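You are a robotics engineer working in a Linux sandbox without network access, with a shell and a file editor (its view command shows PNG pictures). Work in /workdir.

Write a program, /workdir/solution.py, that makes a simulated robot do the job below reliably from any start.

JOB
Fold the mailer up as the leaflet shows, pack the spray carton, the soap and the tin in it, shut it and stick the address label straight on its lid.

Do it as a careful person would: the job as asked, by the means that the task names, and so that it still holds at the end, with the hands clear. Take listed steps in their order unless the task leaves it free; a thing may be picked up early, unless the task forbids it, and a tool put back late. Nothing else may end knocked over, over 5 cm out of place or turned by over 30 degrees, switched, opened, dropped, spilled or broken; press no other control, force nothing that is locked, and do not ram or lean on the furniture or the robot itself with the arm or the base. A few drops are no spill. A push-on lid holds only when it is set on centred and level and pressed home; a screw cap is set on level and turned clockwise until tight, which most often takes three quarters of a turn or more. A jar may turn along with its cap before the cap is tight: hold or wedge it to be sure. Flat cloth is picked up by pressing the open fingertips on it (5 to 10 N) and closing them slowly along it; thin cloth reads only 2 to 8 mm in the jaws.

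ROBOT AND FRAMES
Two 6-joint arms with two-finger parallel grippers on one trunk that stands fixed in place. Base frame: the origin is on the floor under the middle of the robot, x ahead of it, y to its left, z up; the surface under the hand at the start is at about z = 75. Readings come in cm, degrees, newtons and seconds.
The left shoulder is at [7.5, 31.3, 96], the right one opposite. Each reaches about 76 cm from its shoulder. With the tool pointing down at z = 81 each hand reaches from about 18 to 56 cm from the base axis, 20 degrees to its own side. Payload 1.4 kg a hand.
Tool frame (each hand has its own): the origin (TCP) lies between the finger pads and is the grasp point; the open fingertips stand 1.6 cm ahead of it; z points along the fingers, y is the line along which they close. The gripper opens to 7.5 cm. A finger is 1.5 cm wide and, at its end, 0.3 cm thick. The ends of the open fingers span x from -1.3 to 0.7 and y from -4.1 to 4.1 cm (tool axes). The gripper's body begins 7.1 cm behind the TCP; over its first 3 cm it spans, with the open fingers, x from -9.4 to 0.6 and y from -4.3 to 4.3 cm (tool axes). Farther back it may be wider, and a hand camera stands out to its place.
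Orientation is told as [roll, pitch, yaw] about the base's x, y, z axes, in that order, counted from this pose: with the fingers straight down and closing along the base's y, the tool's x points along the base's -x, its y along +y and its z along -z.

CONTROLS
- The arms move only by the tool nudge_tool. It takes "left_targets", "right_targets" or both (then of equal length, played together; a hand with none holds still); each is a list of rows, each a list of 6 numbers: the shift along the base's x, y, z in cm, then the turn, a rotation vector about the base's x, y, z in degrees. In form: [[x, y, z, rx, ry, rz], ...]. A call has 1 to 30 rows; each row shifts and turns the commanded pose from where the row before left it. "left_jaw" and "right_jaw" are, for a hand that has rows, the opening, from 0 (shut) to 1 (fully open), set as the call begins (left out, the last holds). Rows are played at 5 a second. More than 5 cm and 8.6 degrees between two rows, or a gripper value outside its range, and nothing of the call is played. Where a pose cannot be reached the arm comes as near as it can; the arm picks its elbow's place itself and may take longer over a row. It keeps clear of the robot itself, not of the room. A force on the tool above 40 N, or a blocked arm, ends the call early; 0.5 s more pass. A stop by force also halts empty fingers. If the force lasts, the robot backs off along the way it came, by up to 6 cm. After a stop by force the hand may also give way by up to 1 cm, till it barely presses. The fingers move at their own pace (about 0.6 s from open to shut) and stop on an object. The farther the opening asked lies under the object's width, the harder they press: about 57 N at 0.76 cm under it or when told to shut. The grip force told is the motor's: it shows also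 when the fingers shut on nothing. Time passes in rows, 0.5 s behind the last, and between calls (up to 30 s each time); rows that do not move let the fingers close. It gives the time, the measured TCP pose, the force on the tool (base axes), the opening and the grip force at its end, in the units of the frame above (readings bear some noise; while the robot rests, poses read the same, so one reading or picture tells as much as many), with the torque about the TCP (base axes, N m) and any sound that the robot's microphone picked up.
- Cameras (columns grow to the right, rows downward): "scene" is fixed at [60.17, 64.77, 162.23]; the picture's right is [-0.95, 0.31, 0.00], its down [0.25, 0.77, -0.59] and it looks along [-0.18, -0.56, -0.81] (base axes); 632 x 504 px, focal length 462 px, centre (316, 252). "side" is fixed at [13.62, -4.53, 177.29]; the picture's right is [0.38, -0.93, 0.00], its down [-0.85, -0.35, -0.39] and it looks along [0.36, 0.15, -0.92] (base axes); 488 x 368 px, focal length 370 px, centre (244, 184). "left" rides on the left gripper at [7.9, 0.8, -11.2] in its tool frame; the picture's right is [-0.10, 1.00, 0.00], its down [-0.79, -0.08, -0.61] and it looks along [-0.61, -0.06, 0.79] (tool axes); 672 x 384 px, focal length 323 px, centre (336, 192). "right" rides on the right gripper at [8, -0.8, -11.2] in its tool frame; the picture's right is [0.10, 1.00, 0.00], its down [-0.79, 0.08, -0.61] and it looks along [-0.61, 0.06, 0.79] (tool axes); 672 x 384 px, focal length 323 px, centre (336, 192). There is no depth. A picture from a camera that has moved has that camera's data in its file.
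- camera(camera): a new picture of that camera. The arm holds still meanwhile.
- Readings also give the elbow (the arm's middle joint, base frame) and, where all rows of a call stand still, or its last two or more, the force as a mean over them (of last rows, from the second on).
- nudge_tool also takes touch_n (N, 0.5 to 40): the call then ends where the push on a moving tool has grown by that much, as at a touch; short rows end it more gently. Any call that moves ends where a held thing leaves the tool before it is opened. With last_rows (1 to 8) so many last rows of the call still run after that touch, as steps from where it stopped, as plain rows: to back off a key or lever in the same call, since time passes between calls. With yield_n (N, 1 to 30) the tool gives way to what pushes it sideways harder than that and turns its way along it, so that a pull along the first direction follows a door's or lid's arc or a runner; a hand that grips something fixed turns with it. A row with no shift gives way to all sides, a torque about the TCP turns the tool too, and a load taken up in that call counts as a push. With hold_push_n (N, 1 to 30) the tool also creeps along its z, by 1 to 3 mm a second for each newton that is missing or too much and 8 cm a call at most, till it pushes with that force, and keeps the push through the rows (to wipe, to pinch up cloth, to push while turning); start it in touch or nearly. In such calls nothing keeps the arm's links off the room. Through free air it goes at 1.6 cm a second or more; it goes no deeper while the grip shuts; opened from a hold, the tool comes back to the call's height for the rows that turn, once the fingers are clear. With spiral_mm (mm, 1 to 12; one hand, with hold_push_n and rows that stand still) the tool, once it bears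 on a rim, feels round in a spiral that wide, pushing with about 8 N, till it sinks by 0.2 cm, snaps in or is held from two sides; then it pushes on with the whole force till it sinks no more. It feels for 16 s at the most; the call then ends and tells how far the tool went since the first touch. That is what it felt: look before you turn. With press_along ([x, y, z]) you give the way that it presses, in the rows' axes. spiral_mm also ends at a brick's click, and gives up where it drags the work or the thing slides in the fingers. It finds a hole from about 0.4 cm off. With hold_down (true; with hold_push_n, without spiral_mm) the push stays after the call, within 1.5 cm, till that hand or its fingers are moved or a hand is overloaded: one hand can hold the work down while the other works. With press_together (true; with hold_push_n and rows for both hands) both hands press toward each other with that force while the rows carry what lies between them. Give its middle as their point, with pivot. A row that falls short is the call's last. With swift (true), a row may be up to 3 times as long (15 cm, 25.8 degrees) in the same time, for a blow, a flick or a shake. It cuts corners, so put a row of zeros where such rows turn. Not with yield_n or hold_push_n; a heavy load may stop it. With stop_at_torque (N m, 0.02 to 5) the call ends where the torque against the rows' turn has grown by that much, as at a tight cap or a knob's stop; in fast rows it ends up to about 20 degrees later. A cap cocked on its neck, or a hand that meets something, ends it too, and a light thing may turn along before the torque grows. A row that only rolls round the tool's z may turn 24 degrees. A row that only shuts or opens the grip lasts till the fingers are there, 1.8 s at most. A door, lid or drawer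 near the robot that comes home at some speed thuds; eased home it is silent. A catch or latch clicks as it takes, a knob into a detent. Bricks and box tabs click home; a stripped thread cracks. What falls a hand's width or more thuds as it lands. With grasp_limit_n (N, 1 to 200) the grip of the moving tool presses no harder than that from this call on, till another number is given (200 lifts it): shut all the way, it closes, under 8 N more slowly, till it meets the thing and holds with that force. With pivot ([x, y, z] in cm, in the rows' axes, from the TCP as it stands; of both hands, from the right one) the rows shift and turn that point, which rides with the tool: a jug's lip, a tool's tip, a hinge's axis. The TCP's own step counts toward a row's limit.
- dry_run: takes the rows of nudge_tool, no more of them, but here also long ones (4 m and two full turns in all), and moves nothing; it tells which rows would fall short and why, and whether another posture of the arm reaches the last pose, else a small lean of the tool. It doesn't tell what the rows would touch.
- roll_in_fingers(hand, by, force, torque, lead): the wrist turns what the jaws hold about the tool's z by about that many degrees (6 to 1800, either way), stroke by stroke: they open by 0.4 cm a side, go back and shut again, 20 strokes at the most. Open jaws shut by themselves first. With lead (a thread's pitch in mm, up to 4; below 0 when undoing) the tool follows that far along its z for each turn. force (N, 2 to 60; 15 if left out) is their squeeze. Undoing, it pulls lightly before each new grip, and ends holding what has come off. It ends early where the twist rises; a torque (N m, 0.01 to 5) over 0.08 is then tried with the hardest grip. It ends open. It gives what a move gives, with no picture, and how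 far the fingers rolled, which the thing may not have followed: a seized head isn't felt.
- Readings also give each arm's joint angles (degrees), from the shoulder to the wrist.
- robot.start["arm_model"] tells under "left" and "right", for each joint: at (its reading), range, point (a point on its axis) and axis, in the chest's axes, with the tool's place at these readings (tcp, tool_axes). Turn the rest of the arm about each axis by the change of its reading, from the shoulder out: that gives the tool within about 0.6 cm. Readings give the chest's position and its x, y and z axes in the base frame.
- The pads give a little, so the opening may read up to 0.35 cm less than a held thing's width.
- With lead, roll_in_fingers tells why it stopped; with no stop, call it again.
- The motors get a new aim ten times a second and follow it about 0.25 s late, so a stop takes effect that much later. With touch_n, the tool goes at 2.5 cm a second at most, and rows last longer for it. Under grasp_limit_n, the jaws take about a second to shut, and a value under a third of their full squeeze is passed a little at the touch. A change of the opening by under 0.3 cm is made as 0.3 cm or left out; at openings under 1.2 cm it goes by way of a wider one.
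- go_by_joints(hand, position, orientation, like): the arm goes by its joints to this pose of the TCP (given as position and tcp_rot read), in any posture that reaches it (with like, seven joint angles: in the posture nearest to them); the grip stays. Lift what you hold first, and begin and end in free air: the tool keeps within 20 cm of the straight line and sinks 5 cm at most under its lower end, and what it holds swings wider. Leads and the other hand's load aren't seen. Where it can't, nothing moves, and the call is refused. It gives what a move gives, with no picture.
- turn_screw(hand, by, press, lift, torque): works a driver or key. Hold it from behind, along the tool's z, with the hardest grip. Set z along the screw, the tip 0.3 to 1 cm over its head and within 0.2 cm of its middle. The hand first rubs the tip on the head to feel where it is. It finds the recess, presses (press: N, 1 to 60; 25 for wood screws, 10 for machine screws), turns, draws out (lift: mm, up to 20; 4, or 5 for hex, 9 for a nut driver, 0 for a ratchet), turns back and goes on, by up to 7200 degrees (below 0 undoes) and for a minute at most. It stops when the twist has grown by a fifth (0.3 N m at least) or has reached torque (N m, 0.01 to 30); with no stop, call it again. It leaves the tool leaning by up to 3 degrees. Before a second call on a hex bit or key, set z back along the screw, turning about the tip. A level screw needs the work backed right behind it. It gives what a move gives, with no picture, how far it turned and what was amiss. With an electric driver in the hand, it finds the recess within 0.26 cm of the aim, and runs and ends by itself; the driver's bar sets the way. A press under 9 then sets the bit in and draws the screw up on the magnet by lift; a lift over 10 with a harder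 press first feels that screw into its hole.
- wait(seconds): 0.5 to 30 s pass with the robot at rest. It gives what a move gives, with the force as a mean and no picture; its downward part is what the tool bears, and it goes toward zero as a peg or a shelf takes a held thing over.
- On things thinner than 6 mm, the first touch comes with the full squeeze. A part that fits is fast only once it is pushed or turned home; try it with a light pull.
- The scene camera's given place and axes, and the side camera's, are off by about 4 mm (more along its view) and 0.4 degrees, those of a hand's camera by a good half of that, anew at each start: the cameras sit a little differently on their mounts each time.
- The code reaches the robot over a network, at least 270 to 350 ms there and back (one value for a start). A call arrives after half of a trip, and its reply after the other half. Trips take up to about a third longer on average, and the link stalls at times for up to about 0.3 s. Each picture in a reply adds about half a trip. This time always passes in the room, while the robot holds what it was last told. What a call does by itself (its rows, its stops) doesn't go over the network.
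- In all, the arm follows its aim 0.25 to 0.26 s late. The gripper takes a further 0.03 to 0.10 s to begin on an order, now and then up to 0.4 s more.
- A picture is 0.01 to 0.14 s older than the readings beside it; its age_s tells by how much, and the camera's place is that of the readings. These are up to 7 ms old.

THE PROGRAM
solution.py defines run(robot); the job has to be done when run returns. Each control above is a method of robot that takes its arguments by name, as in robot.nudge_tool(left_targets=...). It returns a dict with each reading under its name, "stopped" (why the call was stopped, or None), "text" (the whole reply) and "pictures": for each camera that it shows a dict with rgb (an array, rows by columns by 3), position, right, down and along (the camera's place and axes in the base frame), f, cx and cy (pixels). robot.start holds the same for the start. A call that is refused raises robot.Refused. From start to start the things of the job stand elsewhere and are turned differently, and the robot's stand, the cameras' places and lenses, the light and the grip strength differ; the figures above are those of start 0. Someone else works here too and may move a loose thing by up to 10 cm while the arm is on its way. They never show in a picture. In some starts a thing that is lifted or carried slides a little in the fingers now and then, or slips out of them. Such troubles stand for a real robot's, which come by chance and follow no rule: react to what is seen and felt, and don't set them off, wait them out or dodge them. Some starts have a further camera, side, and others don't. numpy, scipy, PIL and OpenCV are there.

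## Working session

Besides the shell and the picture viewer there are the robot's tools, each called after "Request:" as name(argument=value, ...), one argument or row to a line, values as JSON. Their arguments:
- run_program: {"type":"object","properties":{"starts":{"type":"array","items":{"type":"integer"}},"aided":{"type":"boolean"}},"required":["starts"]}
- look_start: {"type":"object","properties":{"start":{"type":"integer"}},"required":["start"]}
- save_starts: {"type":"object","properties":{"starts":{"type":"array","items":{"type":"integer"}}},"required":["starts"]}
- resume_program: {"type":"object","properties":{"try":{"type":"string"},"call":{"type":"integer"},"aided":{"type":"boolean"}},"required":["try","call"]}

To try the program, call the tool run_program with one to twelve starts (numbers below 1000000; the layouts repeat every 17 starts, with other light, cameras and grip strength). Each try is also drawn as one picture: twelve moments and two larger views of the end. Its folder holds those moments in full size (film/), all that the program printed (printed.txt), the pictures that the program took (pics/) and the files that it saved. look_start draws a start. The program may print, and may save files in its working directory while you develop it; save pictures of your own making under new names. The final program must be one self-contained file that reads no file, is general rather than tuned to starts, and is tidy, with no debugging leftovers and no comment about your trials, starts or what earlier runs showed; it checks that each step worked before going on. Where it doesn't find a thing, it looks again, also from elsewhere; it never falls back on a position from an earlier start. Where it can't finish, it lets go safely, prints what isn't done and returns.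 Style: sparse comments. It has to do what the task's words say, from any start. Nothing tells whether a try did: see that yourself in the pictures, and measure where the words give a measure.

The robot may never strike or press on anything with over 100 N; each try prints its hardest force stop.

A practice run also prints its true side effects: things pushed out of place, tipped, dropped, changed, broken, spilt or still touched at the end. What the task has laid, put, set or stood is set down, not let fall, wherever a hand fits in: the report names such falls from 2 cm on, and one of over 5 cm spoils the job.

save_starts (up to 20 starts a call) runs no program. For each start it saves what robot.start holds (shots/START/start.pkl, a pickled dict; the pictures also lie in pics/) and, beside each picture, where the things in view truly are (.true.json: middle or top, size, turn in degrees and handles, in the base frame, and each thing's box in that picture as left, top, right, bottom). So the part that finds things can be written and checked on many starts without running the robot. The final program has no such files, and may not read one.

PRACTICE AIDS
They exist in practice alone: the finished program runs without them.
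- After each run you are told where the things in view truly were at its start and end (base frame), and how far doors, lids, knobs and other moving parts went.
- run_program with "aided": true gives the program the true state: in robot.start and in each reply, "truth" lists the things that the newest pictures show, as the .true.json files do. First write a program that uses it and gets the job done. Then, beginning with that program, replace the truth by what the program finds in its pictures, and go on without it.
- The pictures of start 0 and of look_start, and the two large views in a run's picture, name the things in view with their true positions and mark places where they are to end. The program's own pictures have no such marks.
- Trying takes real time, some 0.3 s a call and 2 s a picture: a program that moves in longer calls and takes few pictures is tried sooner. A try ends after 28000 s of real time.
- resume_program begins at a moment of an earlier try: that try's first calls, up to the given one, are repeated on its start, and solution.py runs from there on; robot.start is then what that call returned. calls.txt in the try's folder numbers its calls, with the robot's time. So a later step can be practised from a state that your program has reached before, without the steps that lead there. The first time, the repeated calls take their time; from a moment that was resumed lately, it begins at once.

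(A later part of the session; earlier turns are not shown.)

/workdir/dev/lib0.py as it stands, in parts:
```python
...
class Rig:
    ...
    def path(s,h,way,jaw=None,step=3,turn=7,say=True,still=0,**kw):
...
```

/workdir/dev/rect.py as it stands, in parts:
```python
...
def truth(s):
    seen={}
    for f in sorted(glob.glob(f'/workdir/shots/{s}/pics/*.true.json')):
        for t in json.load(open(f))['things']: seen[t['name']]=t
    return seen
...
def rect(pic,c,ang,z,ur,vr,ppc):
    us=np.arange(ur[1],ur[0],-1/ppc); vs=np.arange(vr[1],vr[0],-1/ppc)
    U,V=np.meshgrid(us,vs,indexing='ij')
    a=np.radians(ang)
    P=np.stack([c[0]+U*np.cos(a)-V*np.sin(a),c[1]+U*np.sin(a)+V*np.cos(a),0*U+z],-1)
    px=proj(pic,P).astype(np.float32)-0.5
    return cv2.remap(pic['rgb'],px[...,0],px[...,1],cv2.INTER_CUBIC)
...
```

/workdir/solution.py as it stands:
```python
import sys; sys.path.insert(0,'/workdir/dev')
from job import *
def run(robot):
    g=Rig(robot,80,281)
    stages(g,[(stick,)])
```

View /tmp/all_scene.png

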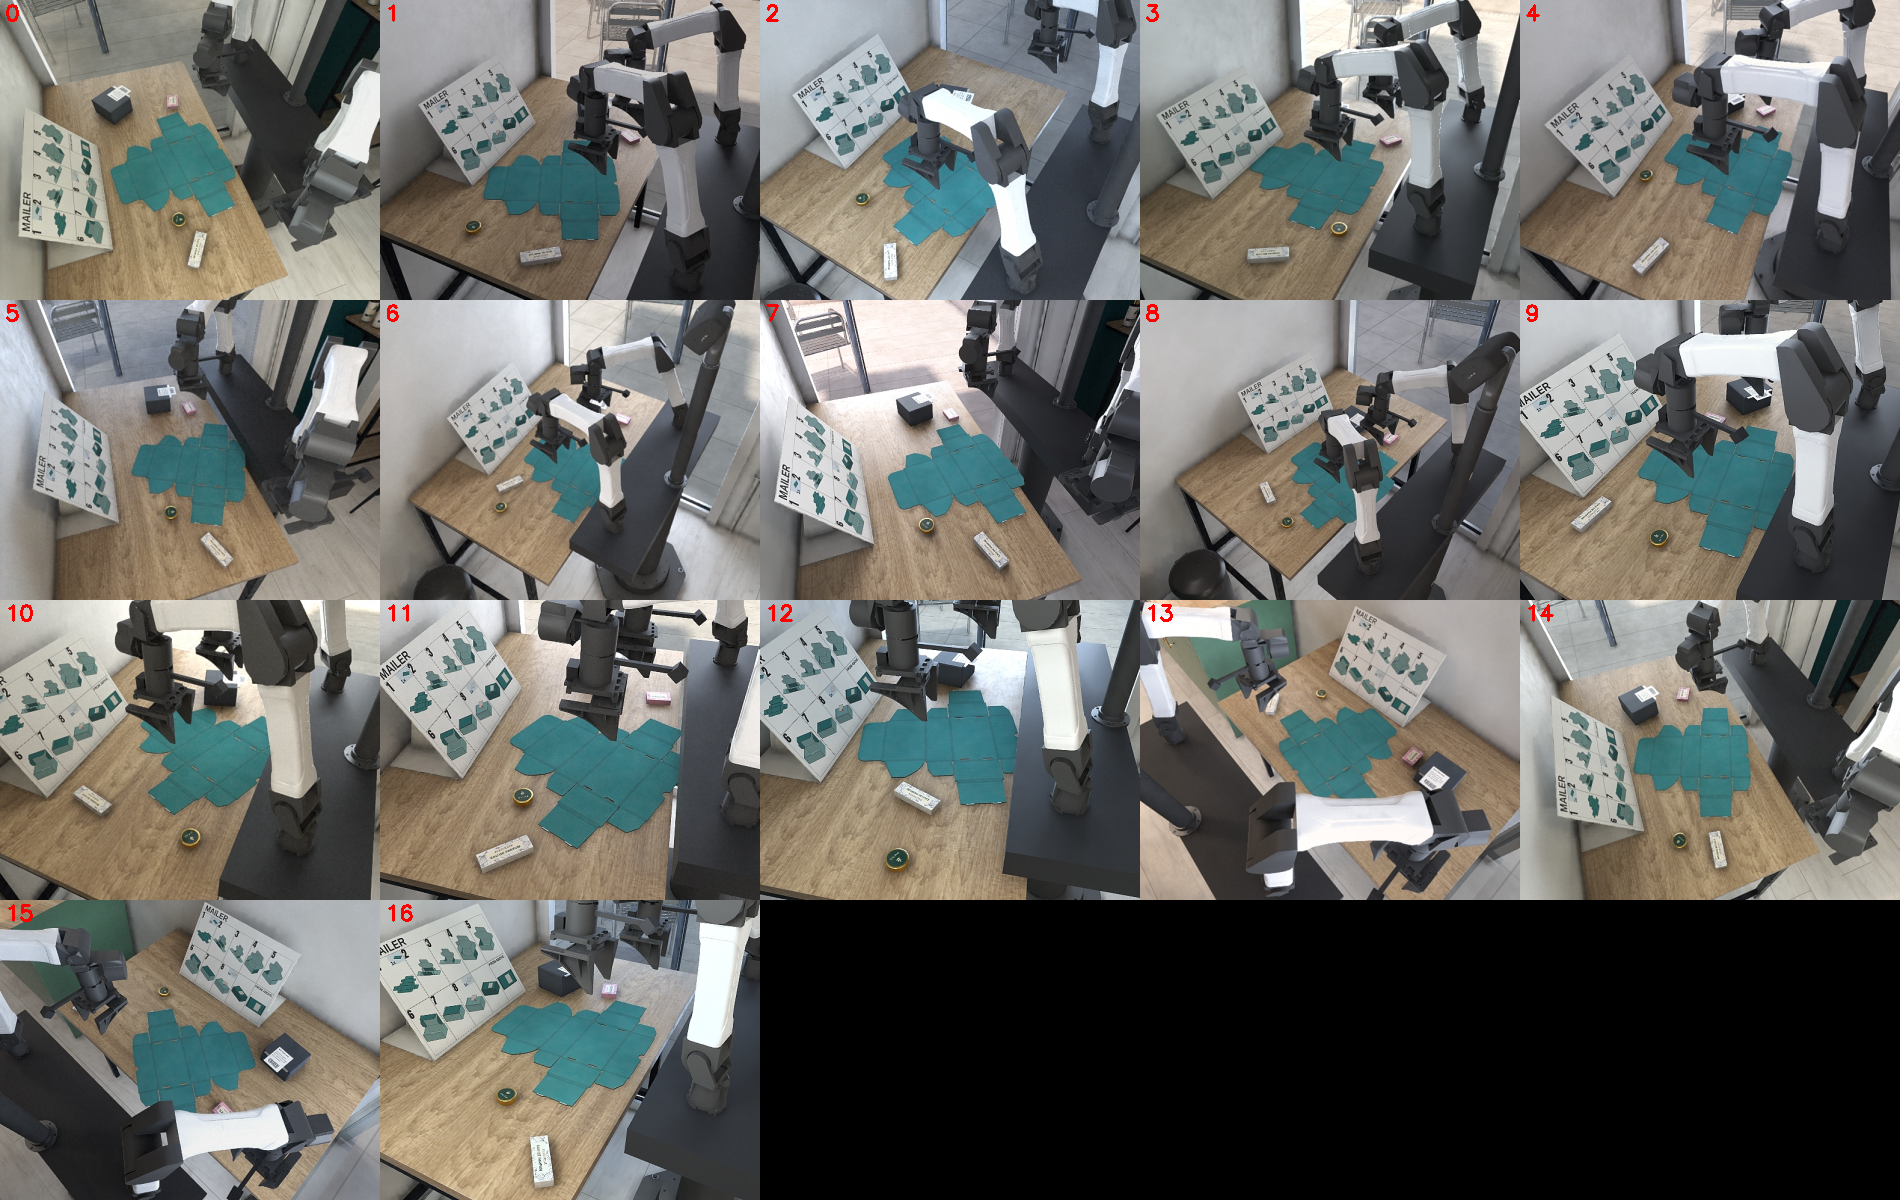

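View /tmp/all_side.png

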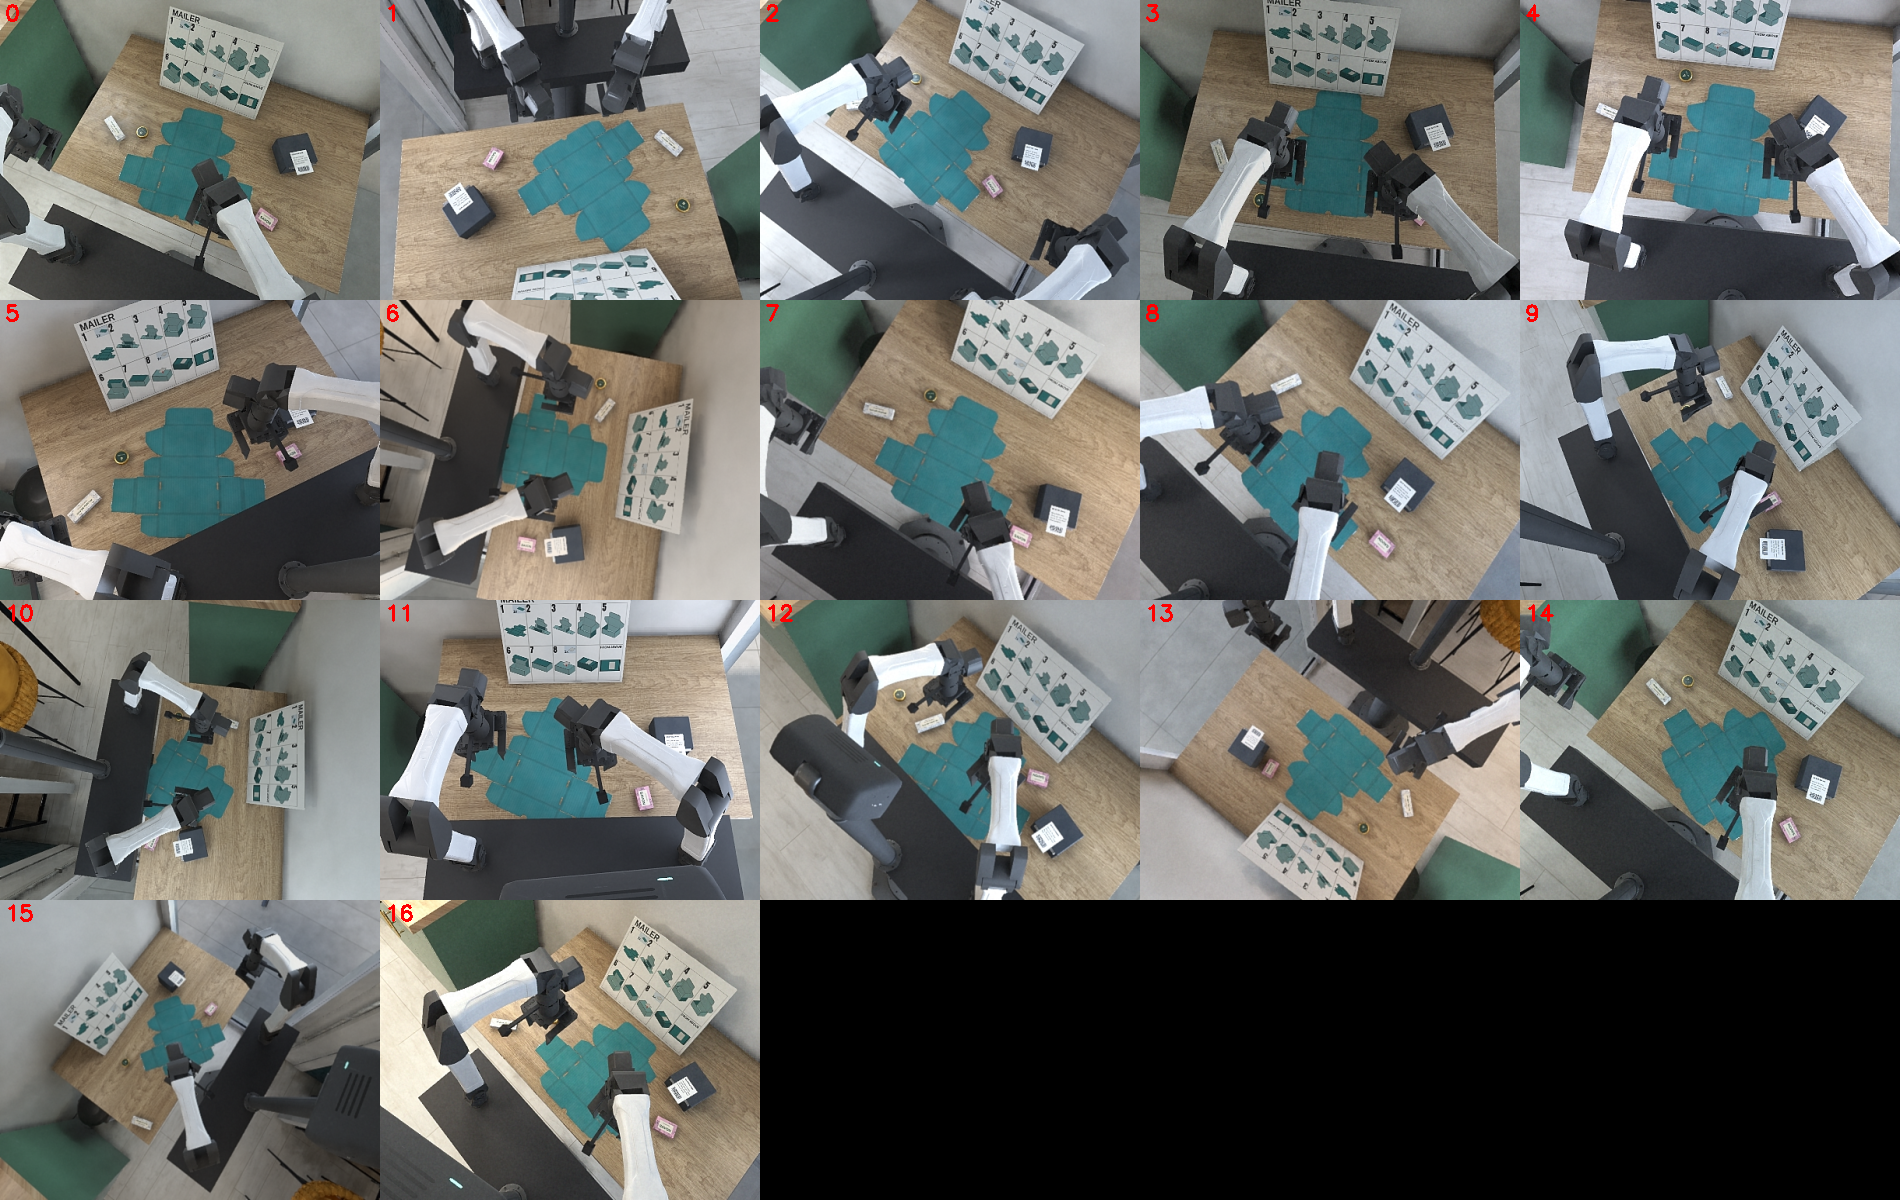

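```bash
cd /workdir; python3 - <<'E'
import pickle,glob,os
for r in sorted(glob.glob('runs/*')):
    f=r+'/log.pkl'
    if os.path.exists(f):
        L=pickle.load(open(f,'rb')); print(r[5:],''.join(e['cam'][0] if e['cam']!='scene' else 'S' for e in L if 'cam' in e),end=' | ')
E
python3 dev/mont.py 072 4 .6
```

```text
003_start16 rrrrlrrS | 004_start16 Ssrrrrrrrrrrrrrrrrrrllllllllllllllllll | 004_start8 Ssrrrrrrrrrrrrrrrrrrllllllllllllllllll | 006_start16 rrrrSrrSrSrSrS | 007_start16 rrrrrrrrrrrr | 008_start16 rrrrrrrrrrrrrrrS | 009_start16 rrrrrrrrrrrrrrrS | 010_start3 rrrrrrrrrrrrrrrS | 011_start3 rrrrrrrrrrrrrrrrS | 013_start3 rrrrrrrrrrrrrrrrS | 014_start3 rrrrrrrrrrrrrrrr | 015_start3 rrrrrrrrrrrrrrrrS | 016_start3 rrrrrrrrrrrrrrrrrr | 017_start3 rrrrrrrrrS | 018_start3 r | 019_start3 rrrrrrS | 020_start3 llllllrrS | 022_start3 l | 023_start3 lllrrrrllllrrS | 027_start3 llrrllllS | 028_start3 SllllS | 029_start3 SlllS | 030_start3 SlllS | 031_start3 SlrlrS | 032_start3 SlrlrS | 033_start3 SlrlrS | 034_start3 SlrlrS | 035_start3 SlrrS | 036_start3 SlrrrllS | 037_start3 SlrrrllllllllS | 038_start3 SlrrrlllllllllS | 039_start3 SlrlrllllllllS | 040_start3 SlrlrllrrrlllllllS | 041_start3 SllllllS | 042_start3 SlrrrrlllllllS | 043_start3 rrrr | 045_start3 SlrrrrrlllllllS | 046_start3 SlrrrrS | 047_start3 SrlllllrrrrrrrS | 048_start3 SrlllllrrrrrrrS | 049_start3 SlllllS | 050_start3 SlllllS | 051_start3 Sllrrrrrrr | 052_start3 Slrllllll | 053_start3 lllllll | 054_start3 r | 055_start3 rrr | 056_start3 rr | 057_start3 l | 058_start3  | 059_start3  | 060_start3 l | 061_start3 l | 062_start3 l | 063_start3  | 065_start3  | 066_start3  | 067_start3  | 068_start3  | 069_start3 l | 070_start3 rrrllllll | 071_start3 llrr | 072_start3 llllllrrrl | 073_start3 l | 074_start3  | 075_start3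 rrr | 076_start3 rrr | 077_start3  | 078_start3 lll | 079_start3 lr | 080_start3 rrrrrrS | 081_start3 lllllrrrrl | /workdir/runs/072_start3 11
```

View /tmp/m.png

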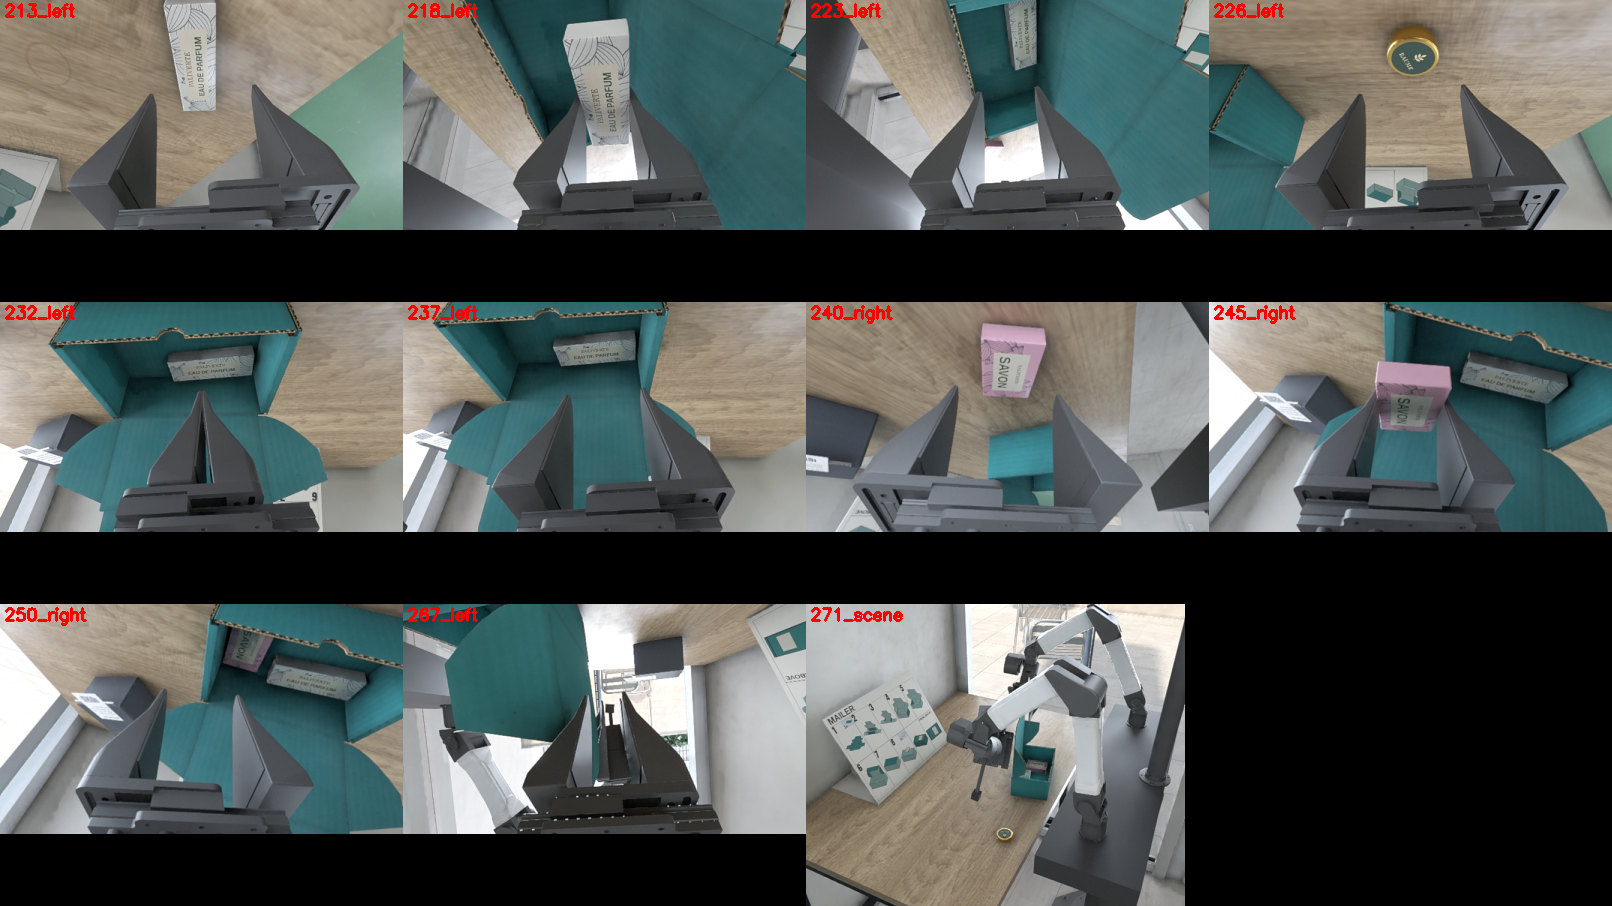

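```bash
cd /workdir; ls /tmp/cal.pkl || python3 dev/calib.py >/dev/null; python3 dev/errmodel.py; cat dev/kin.py | head -30; grep -l "004" dev/*.py; cat runs/004_start8/solution.py 2>/dev/null | head -40; ls runs/004_start8; python3 - <<'E'
import pickle
s=pickle.load(open('/workdir/shots/3/start.pkl','rb'))
print({k:(v if k not in('pictures','text') else '..') for k,v in s.items()})
print({k:v for k,v in s['pictures']['left'].items() if k!='rgb'})
E
```

```text
/tmp/cal.pkl
cmd-read [ 0.4   0.78 -0.86 -0.3  -0.34 -0.16] tau [0.   5.99 4.11 0.37 0.08 0.  ]
cmd-read [ 0.13  0.76 -0.61  0.1   0.29  0.64] tau [ 0.    9.64  4.71  0.41  0.   -0.  ]
cmd-read [ 0.1  -0.2   0.12 -0.48  0.26 -0.22] tau [ 0.    6.14  4.28  0.43 -0.1   0.  ]
cmd-read [ 0.25  1.28 -1.37  0.79 -0.45  0.37] tau [ 0.    9.42  4.21 -0.11  0.06 -0.  ]
cmd-read [-0.36 -0.69  0.95 -0.88 -0.42  0.54] tau [0.   6.32 4.07 0.13 0.08 0.  ]
cmd-read [ 0.21 -0.36  0.39 -0.74  0.46 -0.49] tau [ 0.    5.71  4.2   0.15 -0.09  0.  ]
cmd-read [ 0.11  1.04 -0.59 -0.08 -0.56 -0.5 ] tau [0.   9.25 4.52 0.19 0.12 0.  ]
cmd-read [-0.35 -0.35  0.07 -0.19 -0.47  0.37] tau [0.   9.07 4.74 0.47 0.13 0.  ]
8 off tip rms [0.12 0.2  0.08] deg [0.21 0.17 0.25] mailer [ 0.02 -0.    0.03]
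8 off+sag tip rms [0.11 0.2  0.08] deg [0.21 0.16 0.25] mailer [0.02 0.   0.06]
8 off+sag+lash tip rms [0.1  0.17 0.08] deg [0.21 0.14 0.2 ] mailer [0.01 0.01 0.01]
    [-0.8  -0.04  0.97 -0.53 -1.78  1.59] [-0.11 -0.   -0.13  0.05 -0.14 -0.02] [-0.   -0.   -0.01  0.35  0.73  0.  ] [-0.22  0.05 -0.08 -0.15 -0.05  0.01]
    [ 0.43  0.5  -0.57 -0.08  1.4  -1.19] [ 0.06  0.    0.02 -0.05 -0.04 -0.02] [ 0.    0.    0.09  0.11 -0.66  0.  ] [-0.24 -0.09 -0.1  -0.03 -0.21 -0.07]
8 off+sag+lash+scale tip rms [0.09 0.13 0.07] deg [0.21 0.14 0.23] mailer [-0.01 -0.    0.  ]
left raw tip err [-0.4  -0.03 -0.18] [0.18 0.22 0.1 ]
right raw tip err [ 0.11 -0.17 -0.28] [0.17 0.21 0.14]
16 off tip rms [0.21 0.17 0.1 ] deg [0.24 0.19 0.26] mailer [ 0.12  0.05 -0.29]
16 off+sag tip rms [0.19 0.16 0.08] deg [0.27 0.2  0.27] mailer [ 0.12  0.02 -0.36]
16 off+sag+lash tip rms [0.18 0.12 0.08] deg [0.27 0.2  0.24] mailer [ 0.07  0.03 -0.42]
    [ 0.83 -0.69 -0.06 -0.89  1.99 -0.76] [-0.19  0.   -0.08 -0.08 -0.34  0.01] [ 0.    0.05  0.12  0.72  0.92 -0.  ] [-0.17 -0.04 -0.07 -0.    0.15  0.09]
    [ 1.25  1.89 -2.85  0.99  3.37 -2.88] [-0.26  0.01 -0.01  0.02  0.22 -0.03] [ 0.   -0.07  0.29  0.22 -0.05  0.  ] [-0.26 -0.08 -0.05  0.05 -0.07 -0.09]
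16 off+sag+lash+scale tip rms [0.12 0.1  0.08] deg [0.27 0.18 0.3 ] mailer [-0.01  0.01 -0.41]
left raw tip err [ 0.4  -0.06  0.15] [0.16 0.19 0.11]
right raw tip err [ 0.48  0.02 -0.2 ] [0.28 0.21 0.2 ]
import numpy as np
from scipy.spatial.transform import Rotation as Rot
R0=np.diag([-1.,1,-1])
def rot_of(rpy): return Rot.from_euler('xyz',rpy,degrees=True).as_matrix()@R0
def axrot(a,t):
    K=np.array([[0,-a[2],a[1]],[a[2],0,-a[0]],[-a[1],a[0],0]])
    return np.eye(3)+np.sin(t)*K+(1-np.cos(t))*K@K
IDX=[0,1,3,4,5,6]
class Arm:
    def __init__(s,st,h):
        m=st['arm_model'][h]; c=np.array(st['chest position'])
        s.at=np.array(m['at'])[IDX]; s.rng=np.array(m['range'])[IDX]
        s.pt=np.array(m['point'])[IDX]+c; s.ax=np.array(m['axis'])[IDX]; s.ax/=np.linalg.norm(s.ax,axis=1)[:,None]
        s.tcp=np.array(m['tcp'])+c; s.R=np.array(m['tool_axes']).T
    def fk(s,q,full=False):
        R=np.eye(3);t=np.zeros(3);P=[];A=[]
        for i in range(6):
            P.append(R@s.pt[i]+t);A.append(R@s.ax[i])
            Q=axrot(s.ax[i],np.radians(q[i]-s.at[i]))
            t=R@(s.pt[i]-Q@s.pt[i])+t;R=R@Q
        p=R@s.tcp+t
        return (p,R@s.R,np.array(P),np.array(A)) if full else (p,R@s.R)
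    def ik(s,p,R,q=None,it=40):
        q=np.array(s.at if q is None else q,float)
        for _ in range(it):
            p0,Ra,P,A=s.fk(q,True)
            e=np.r_[p-p0,15*Rot.from_matrix(R@Ra.T).as_rotvec()]
            if np.linalg.norm(e)<.02:break
            J=np.vstack([np.cross(A,p0-P).T,15*A.T])
            d=np.degrees(np.linalg.solve(J.T@J+1.0*np.eye(6),J.T@e))
dev/calib.py
dev/errmodel.py
import sys; sys.path.insert(0,'/workdir/dev')
from lib0 import *
from kin import Arm
def run(robot):
    g=Rig(robot); T={t['name']:t for t in robot.start['truth']}
    c=np.array(T['mailer']['centre'])
    rng=np.random.default_rng(1)
    g.move('left',[25,42,100],rot_of([0,0,0]),jaw=0); g.move('right',[25,-42,100],rot_of([0,0,0]),jaw=0)
    g.look('scene'); g.look('side')
    for h,sg in(('right',-1),('left',1)):
        arm=Arm(robot.start,h); n=0
        while n<16:
            p=np.array([c[0]+rng.uniform(-12,12),c[1]+sg*rng.uniform(-5,18),rng.uniform(83,93)])
            R=rz(-sg*rng.uniform(-25,110))@rot_of([rng.uniform(-15,15),rng.uniform(-30,15),0])
            q,e=arm.ik(p,R,[45,30,80,60,90,0] if sg<0 else [-45,30,80,60,90,0])
            if e>.1 or q[2]<25: continue
            n+=1
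            g.move(h,p,R,say=False); g.look(h)
        g.move(h,[c[0],c[1]+sg*5,82],rot_of([0,0,-sg*60]))
        g.move(h,[c[0],c[1]+sg*5,78.5],step=1); g.look(h)
        for k in range(10):
            g.shift(h,[0,0,-.3],still=2)
        g.look(h)
        g.shift(h,[0,0,3])
        g.shift(h,[0,0,-3],step=.3,touch_n=4)
        g.shift(h,[0,0,0])
        g.shift(h,[0,0,2])
        g.move(h,[25,sg*42,100],rot_of([0,0,0]))
    g.save()
calls.txt
film
film.png
log.pkl
pics
printed.txt
solution.py
{'stopped': None, 'text': '..', 't': 0.0, 'left_position': [32.48, 21.91, 96.49], 'left_tcp_rot': [-0.3, 0.7, -0.2], 'left_wrist_force': [-0.2, -0.9, 0.1], 'left_moment': [-0.01, 0.01, -0.02], 'left_finger_gap': 7.51, 'left_grip_force': 0.1, 'left_joint angles': [14.5, 10.9, 0.0, 96.1, 73.5, 89.6, 14.3], 'left_elbow': [12.81, 28.21, 121.88], 'right_position': [26.74, -5.98, 96.63], 'right_tcp_rot': [0.1, -0.5, 0.3], 'right_wrist_force': [-0.3, 0.0, 0.0], 'right_moment': [0.0, -0.02, -0.01], 'right_finger_gap': 7.51, 'right_grip_force': 0.1, 'right_joint angles': [43.9, 16.3, 0.0, 88.9, 74.4, 90.3, 43.6], 'right_elbow': [12.8, -23.49, 121.28], 'chest position': [-0.01, -0.0, 95.99], 'chest axes': [[1.0, 0.0, 0.0], [0.0, 1.0, 0.0], [0.0, 0.0, 1.0]], 'pictures': '..', 'arm_model': {'left': {'at': [14.49, 10.92, 0.0, 96.13, 73.55, 89.58, 14.31], 'range': [[-148.0, 173.0], [-88.0, 118.0], [0.0, 0.0], [2.0, 175.0], [-88.0, 88.0], [2.0, 178.0], [-118.0, 118.0]], 'point': [[6.0, 30.0, -4.09], [7.94, 29.5, 0.0], [7.94, 29.5, 0.0], [12.78, 28.25, 25.92], [37.16, 21.95, 24.48], [40.91, 20.98, 17.03], [37.04, 21.95, 13.55]], 'axis': [[0.0, 0.0, -1.0], [0.2501, 0.9682, 0.0], [0.0, 0.0, 0.0], [0.2501, 0.9682, 0.0], [0.2501, 0.9682, 0.0], [0.9682, -0.2501, -0.0105], [0.0119, 0.0045, 0.9999]], 'slides':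 [False, False, False, False, False, False, False], 'tcp': [32.49, 21.91, 0.5], 'tool_axes': [[-0.9999, 0.0031, 0.0119], [0.0031, 1.0, -0.0045], [-0.0119, -0.0045, -0.9999]]}, 'right': {'at': [43.89, 16.25, 0.0, 88.95, 74.39, 90.32, 43.61], 'range': [[-148.0, 173.0], [-88.0, 118.0], [0.0, 0.0], [2.0, 175.0], [-88.0, 88.0], [2.0, 178.0], [-118.0, 118.0]], 'point': [[6.0, -30.0, -4.09], [7.44, -28.61, 0.0], [7.44, -28.61, 0.0], [12.77, -23.49, 25.34], [30.94, -6.01, 24.71], [33.82, -3.23, 17.34], [31.01, -5.97, 13.78]], 'axis': [[0.0, 0.0, 1.0], [-0.6933, 0.7207, 0.0], [0.0, 0.0, 0.0], [-0.6933, 0.7207, 0.0], [-0.6933, 0.7207, 0.0], [-0.7207, -0.6932, -0.0071], [0.009, 0.0009, -1.0]], 'slides': [False, False, False, False, False, False, False], 'tcp': [26.73, -5.98, 0.64], 'tool_axes': [[-0.9999, -0.0049, -0.009], [-0.0049, 1.0, 0.0009], [0.009, 0.0009, -1.0]]}}}
{'position': array([ 24.72,  22.82, 107.83]), 'right': array([ 0.1001,  0.9949, -0.0054]), 'down': array([ 0.7942, -0.0767,  0.6027]), 'along': array([ 0.5993, -0.0647, -0.7979]), 'f': 322.9, 'cx': 336.0, 'cy': 192.0, 'age_s': 0.026}
```

```bash
cd /workdir; cat > /tmp/col.py <<'E'
import sys; sys.path.insert(0,'/workdir/dev')
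from rect import *
rows=[]
for n in range(17):
    d=pickle.load(open(f'shots/{n}/start.pkl','rb')); T=truth(n); row=[]
    for cam in('scene','side'):
        p=d['pictures'][cam]
        for k in('spray carton','soap','tin','address label'):
            t=T.get(k)
            if t is None: row.append(np.zeros((84,84,3),np.uint8)); continue
            row.append(rect(p,t['centre'],t['yaw'],t['foot_top_z'][1],(-7,7),(-7,7),6)[:84,:84])
    rows.append(np.hstack(row))
rows.append(rows[0]*0)
cv2.imwrite('/tmp/m.png',np.hstack([np.vstack(rows[:9]),np.vstack(rows[9:])])[...,::-1])
E
python3 /tmp/col.py
```

```text
(no output)
```

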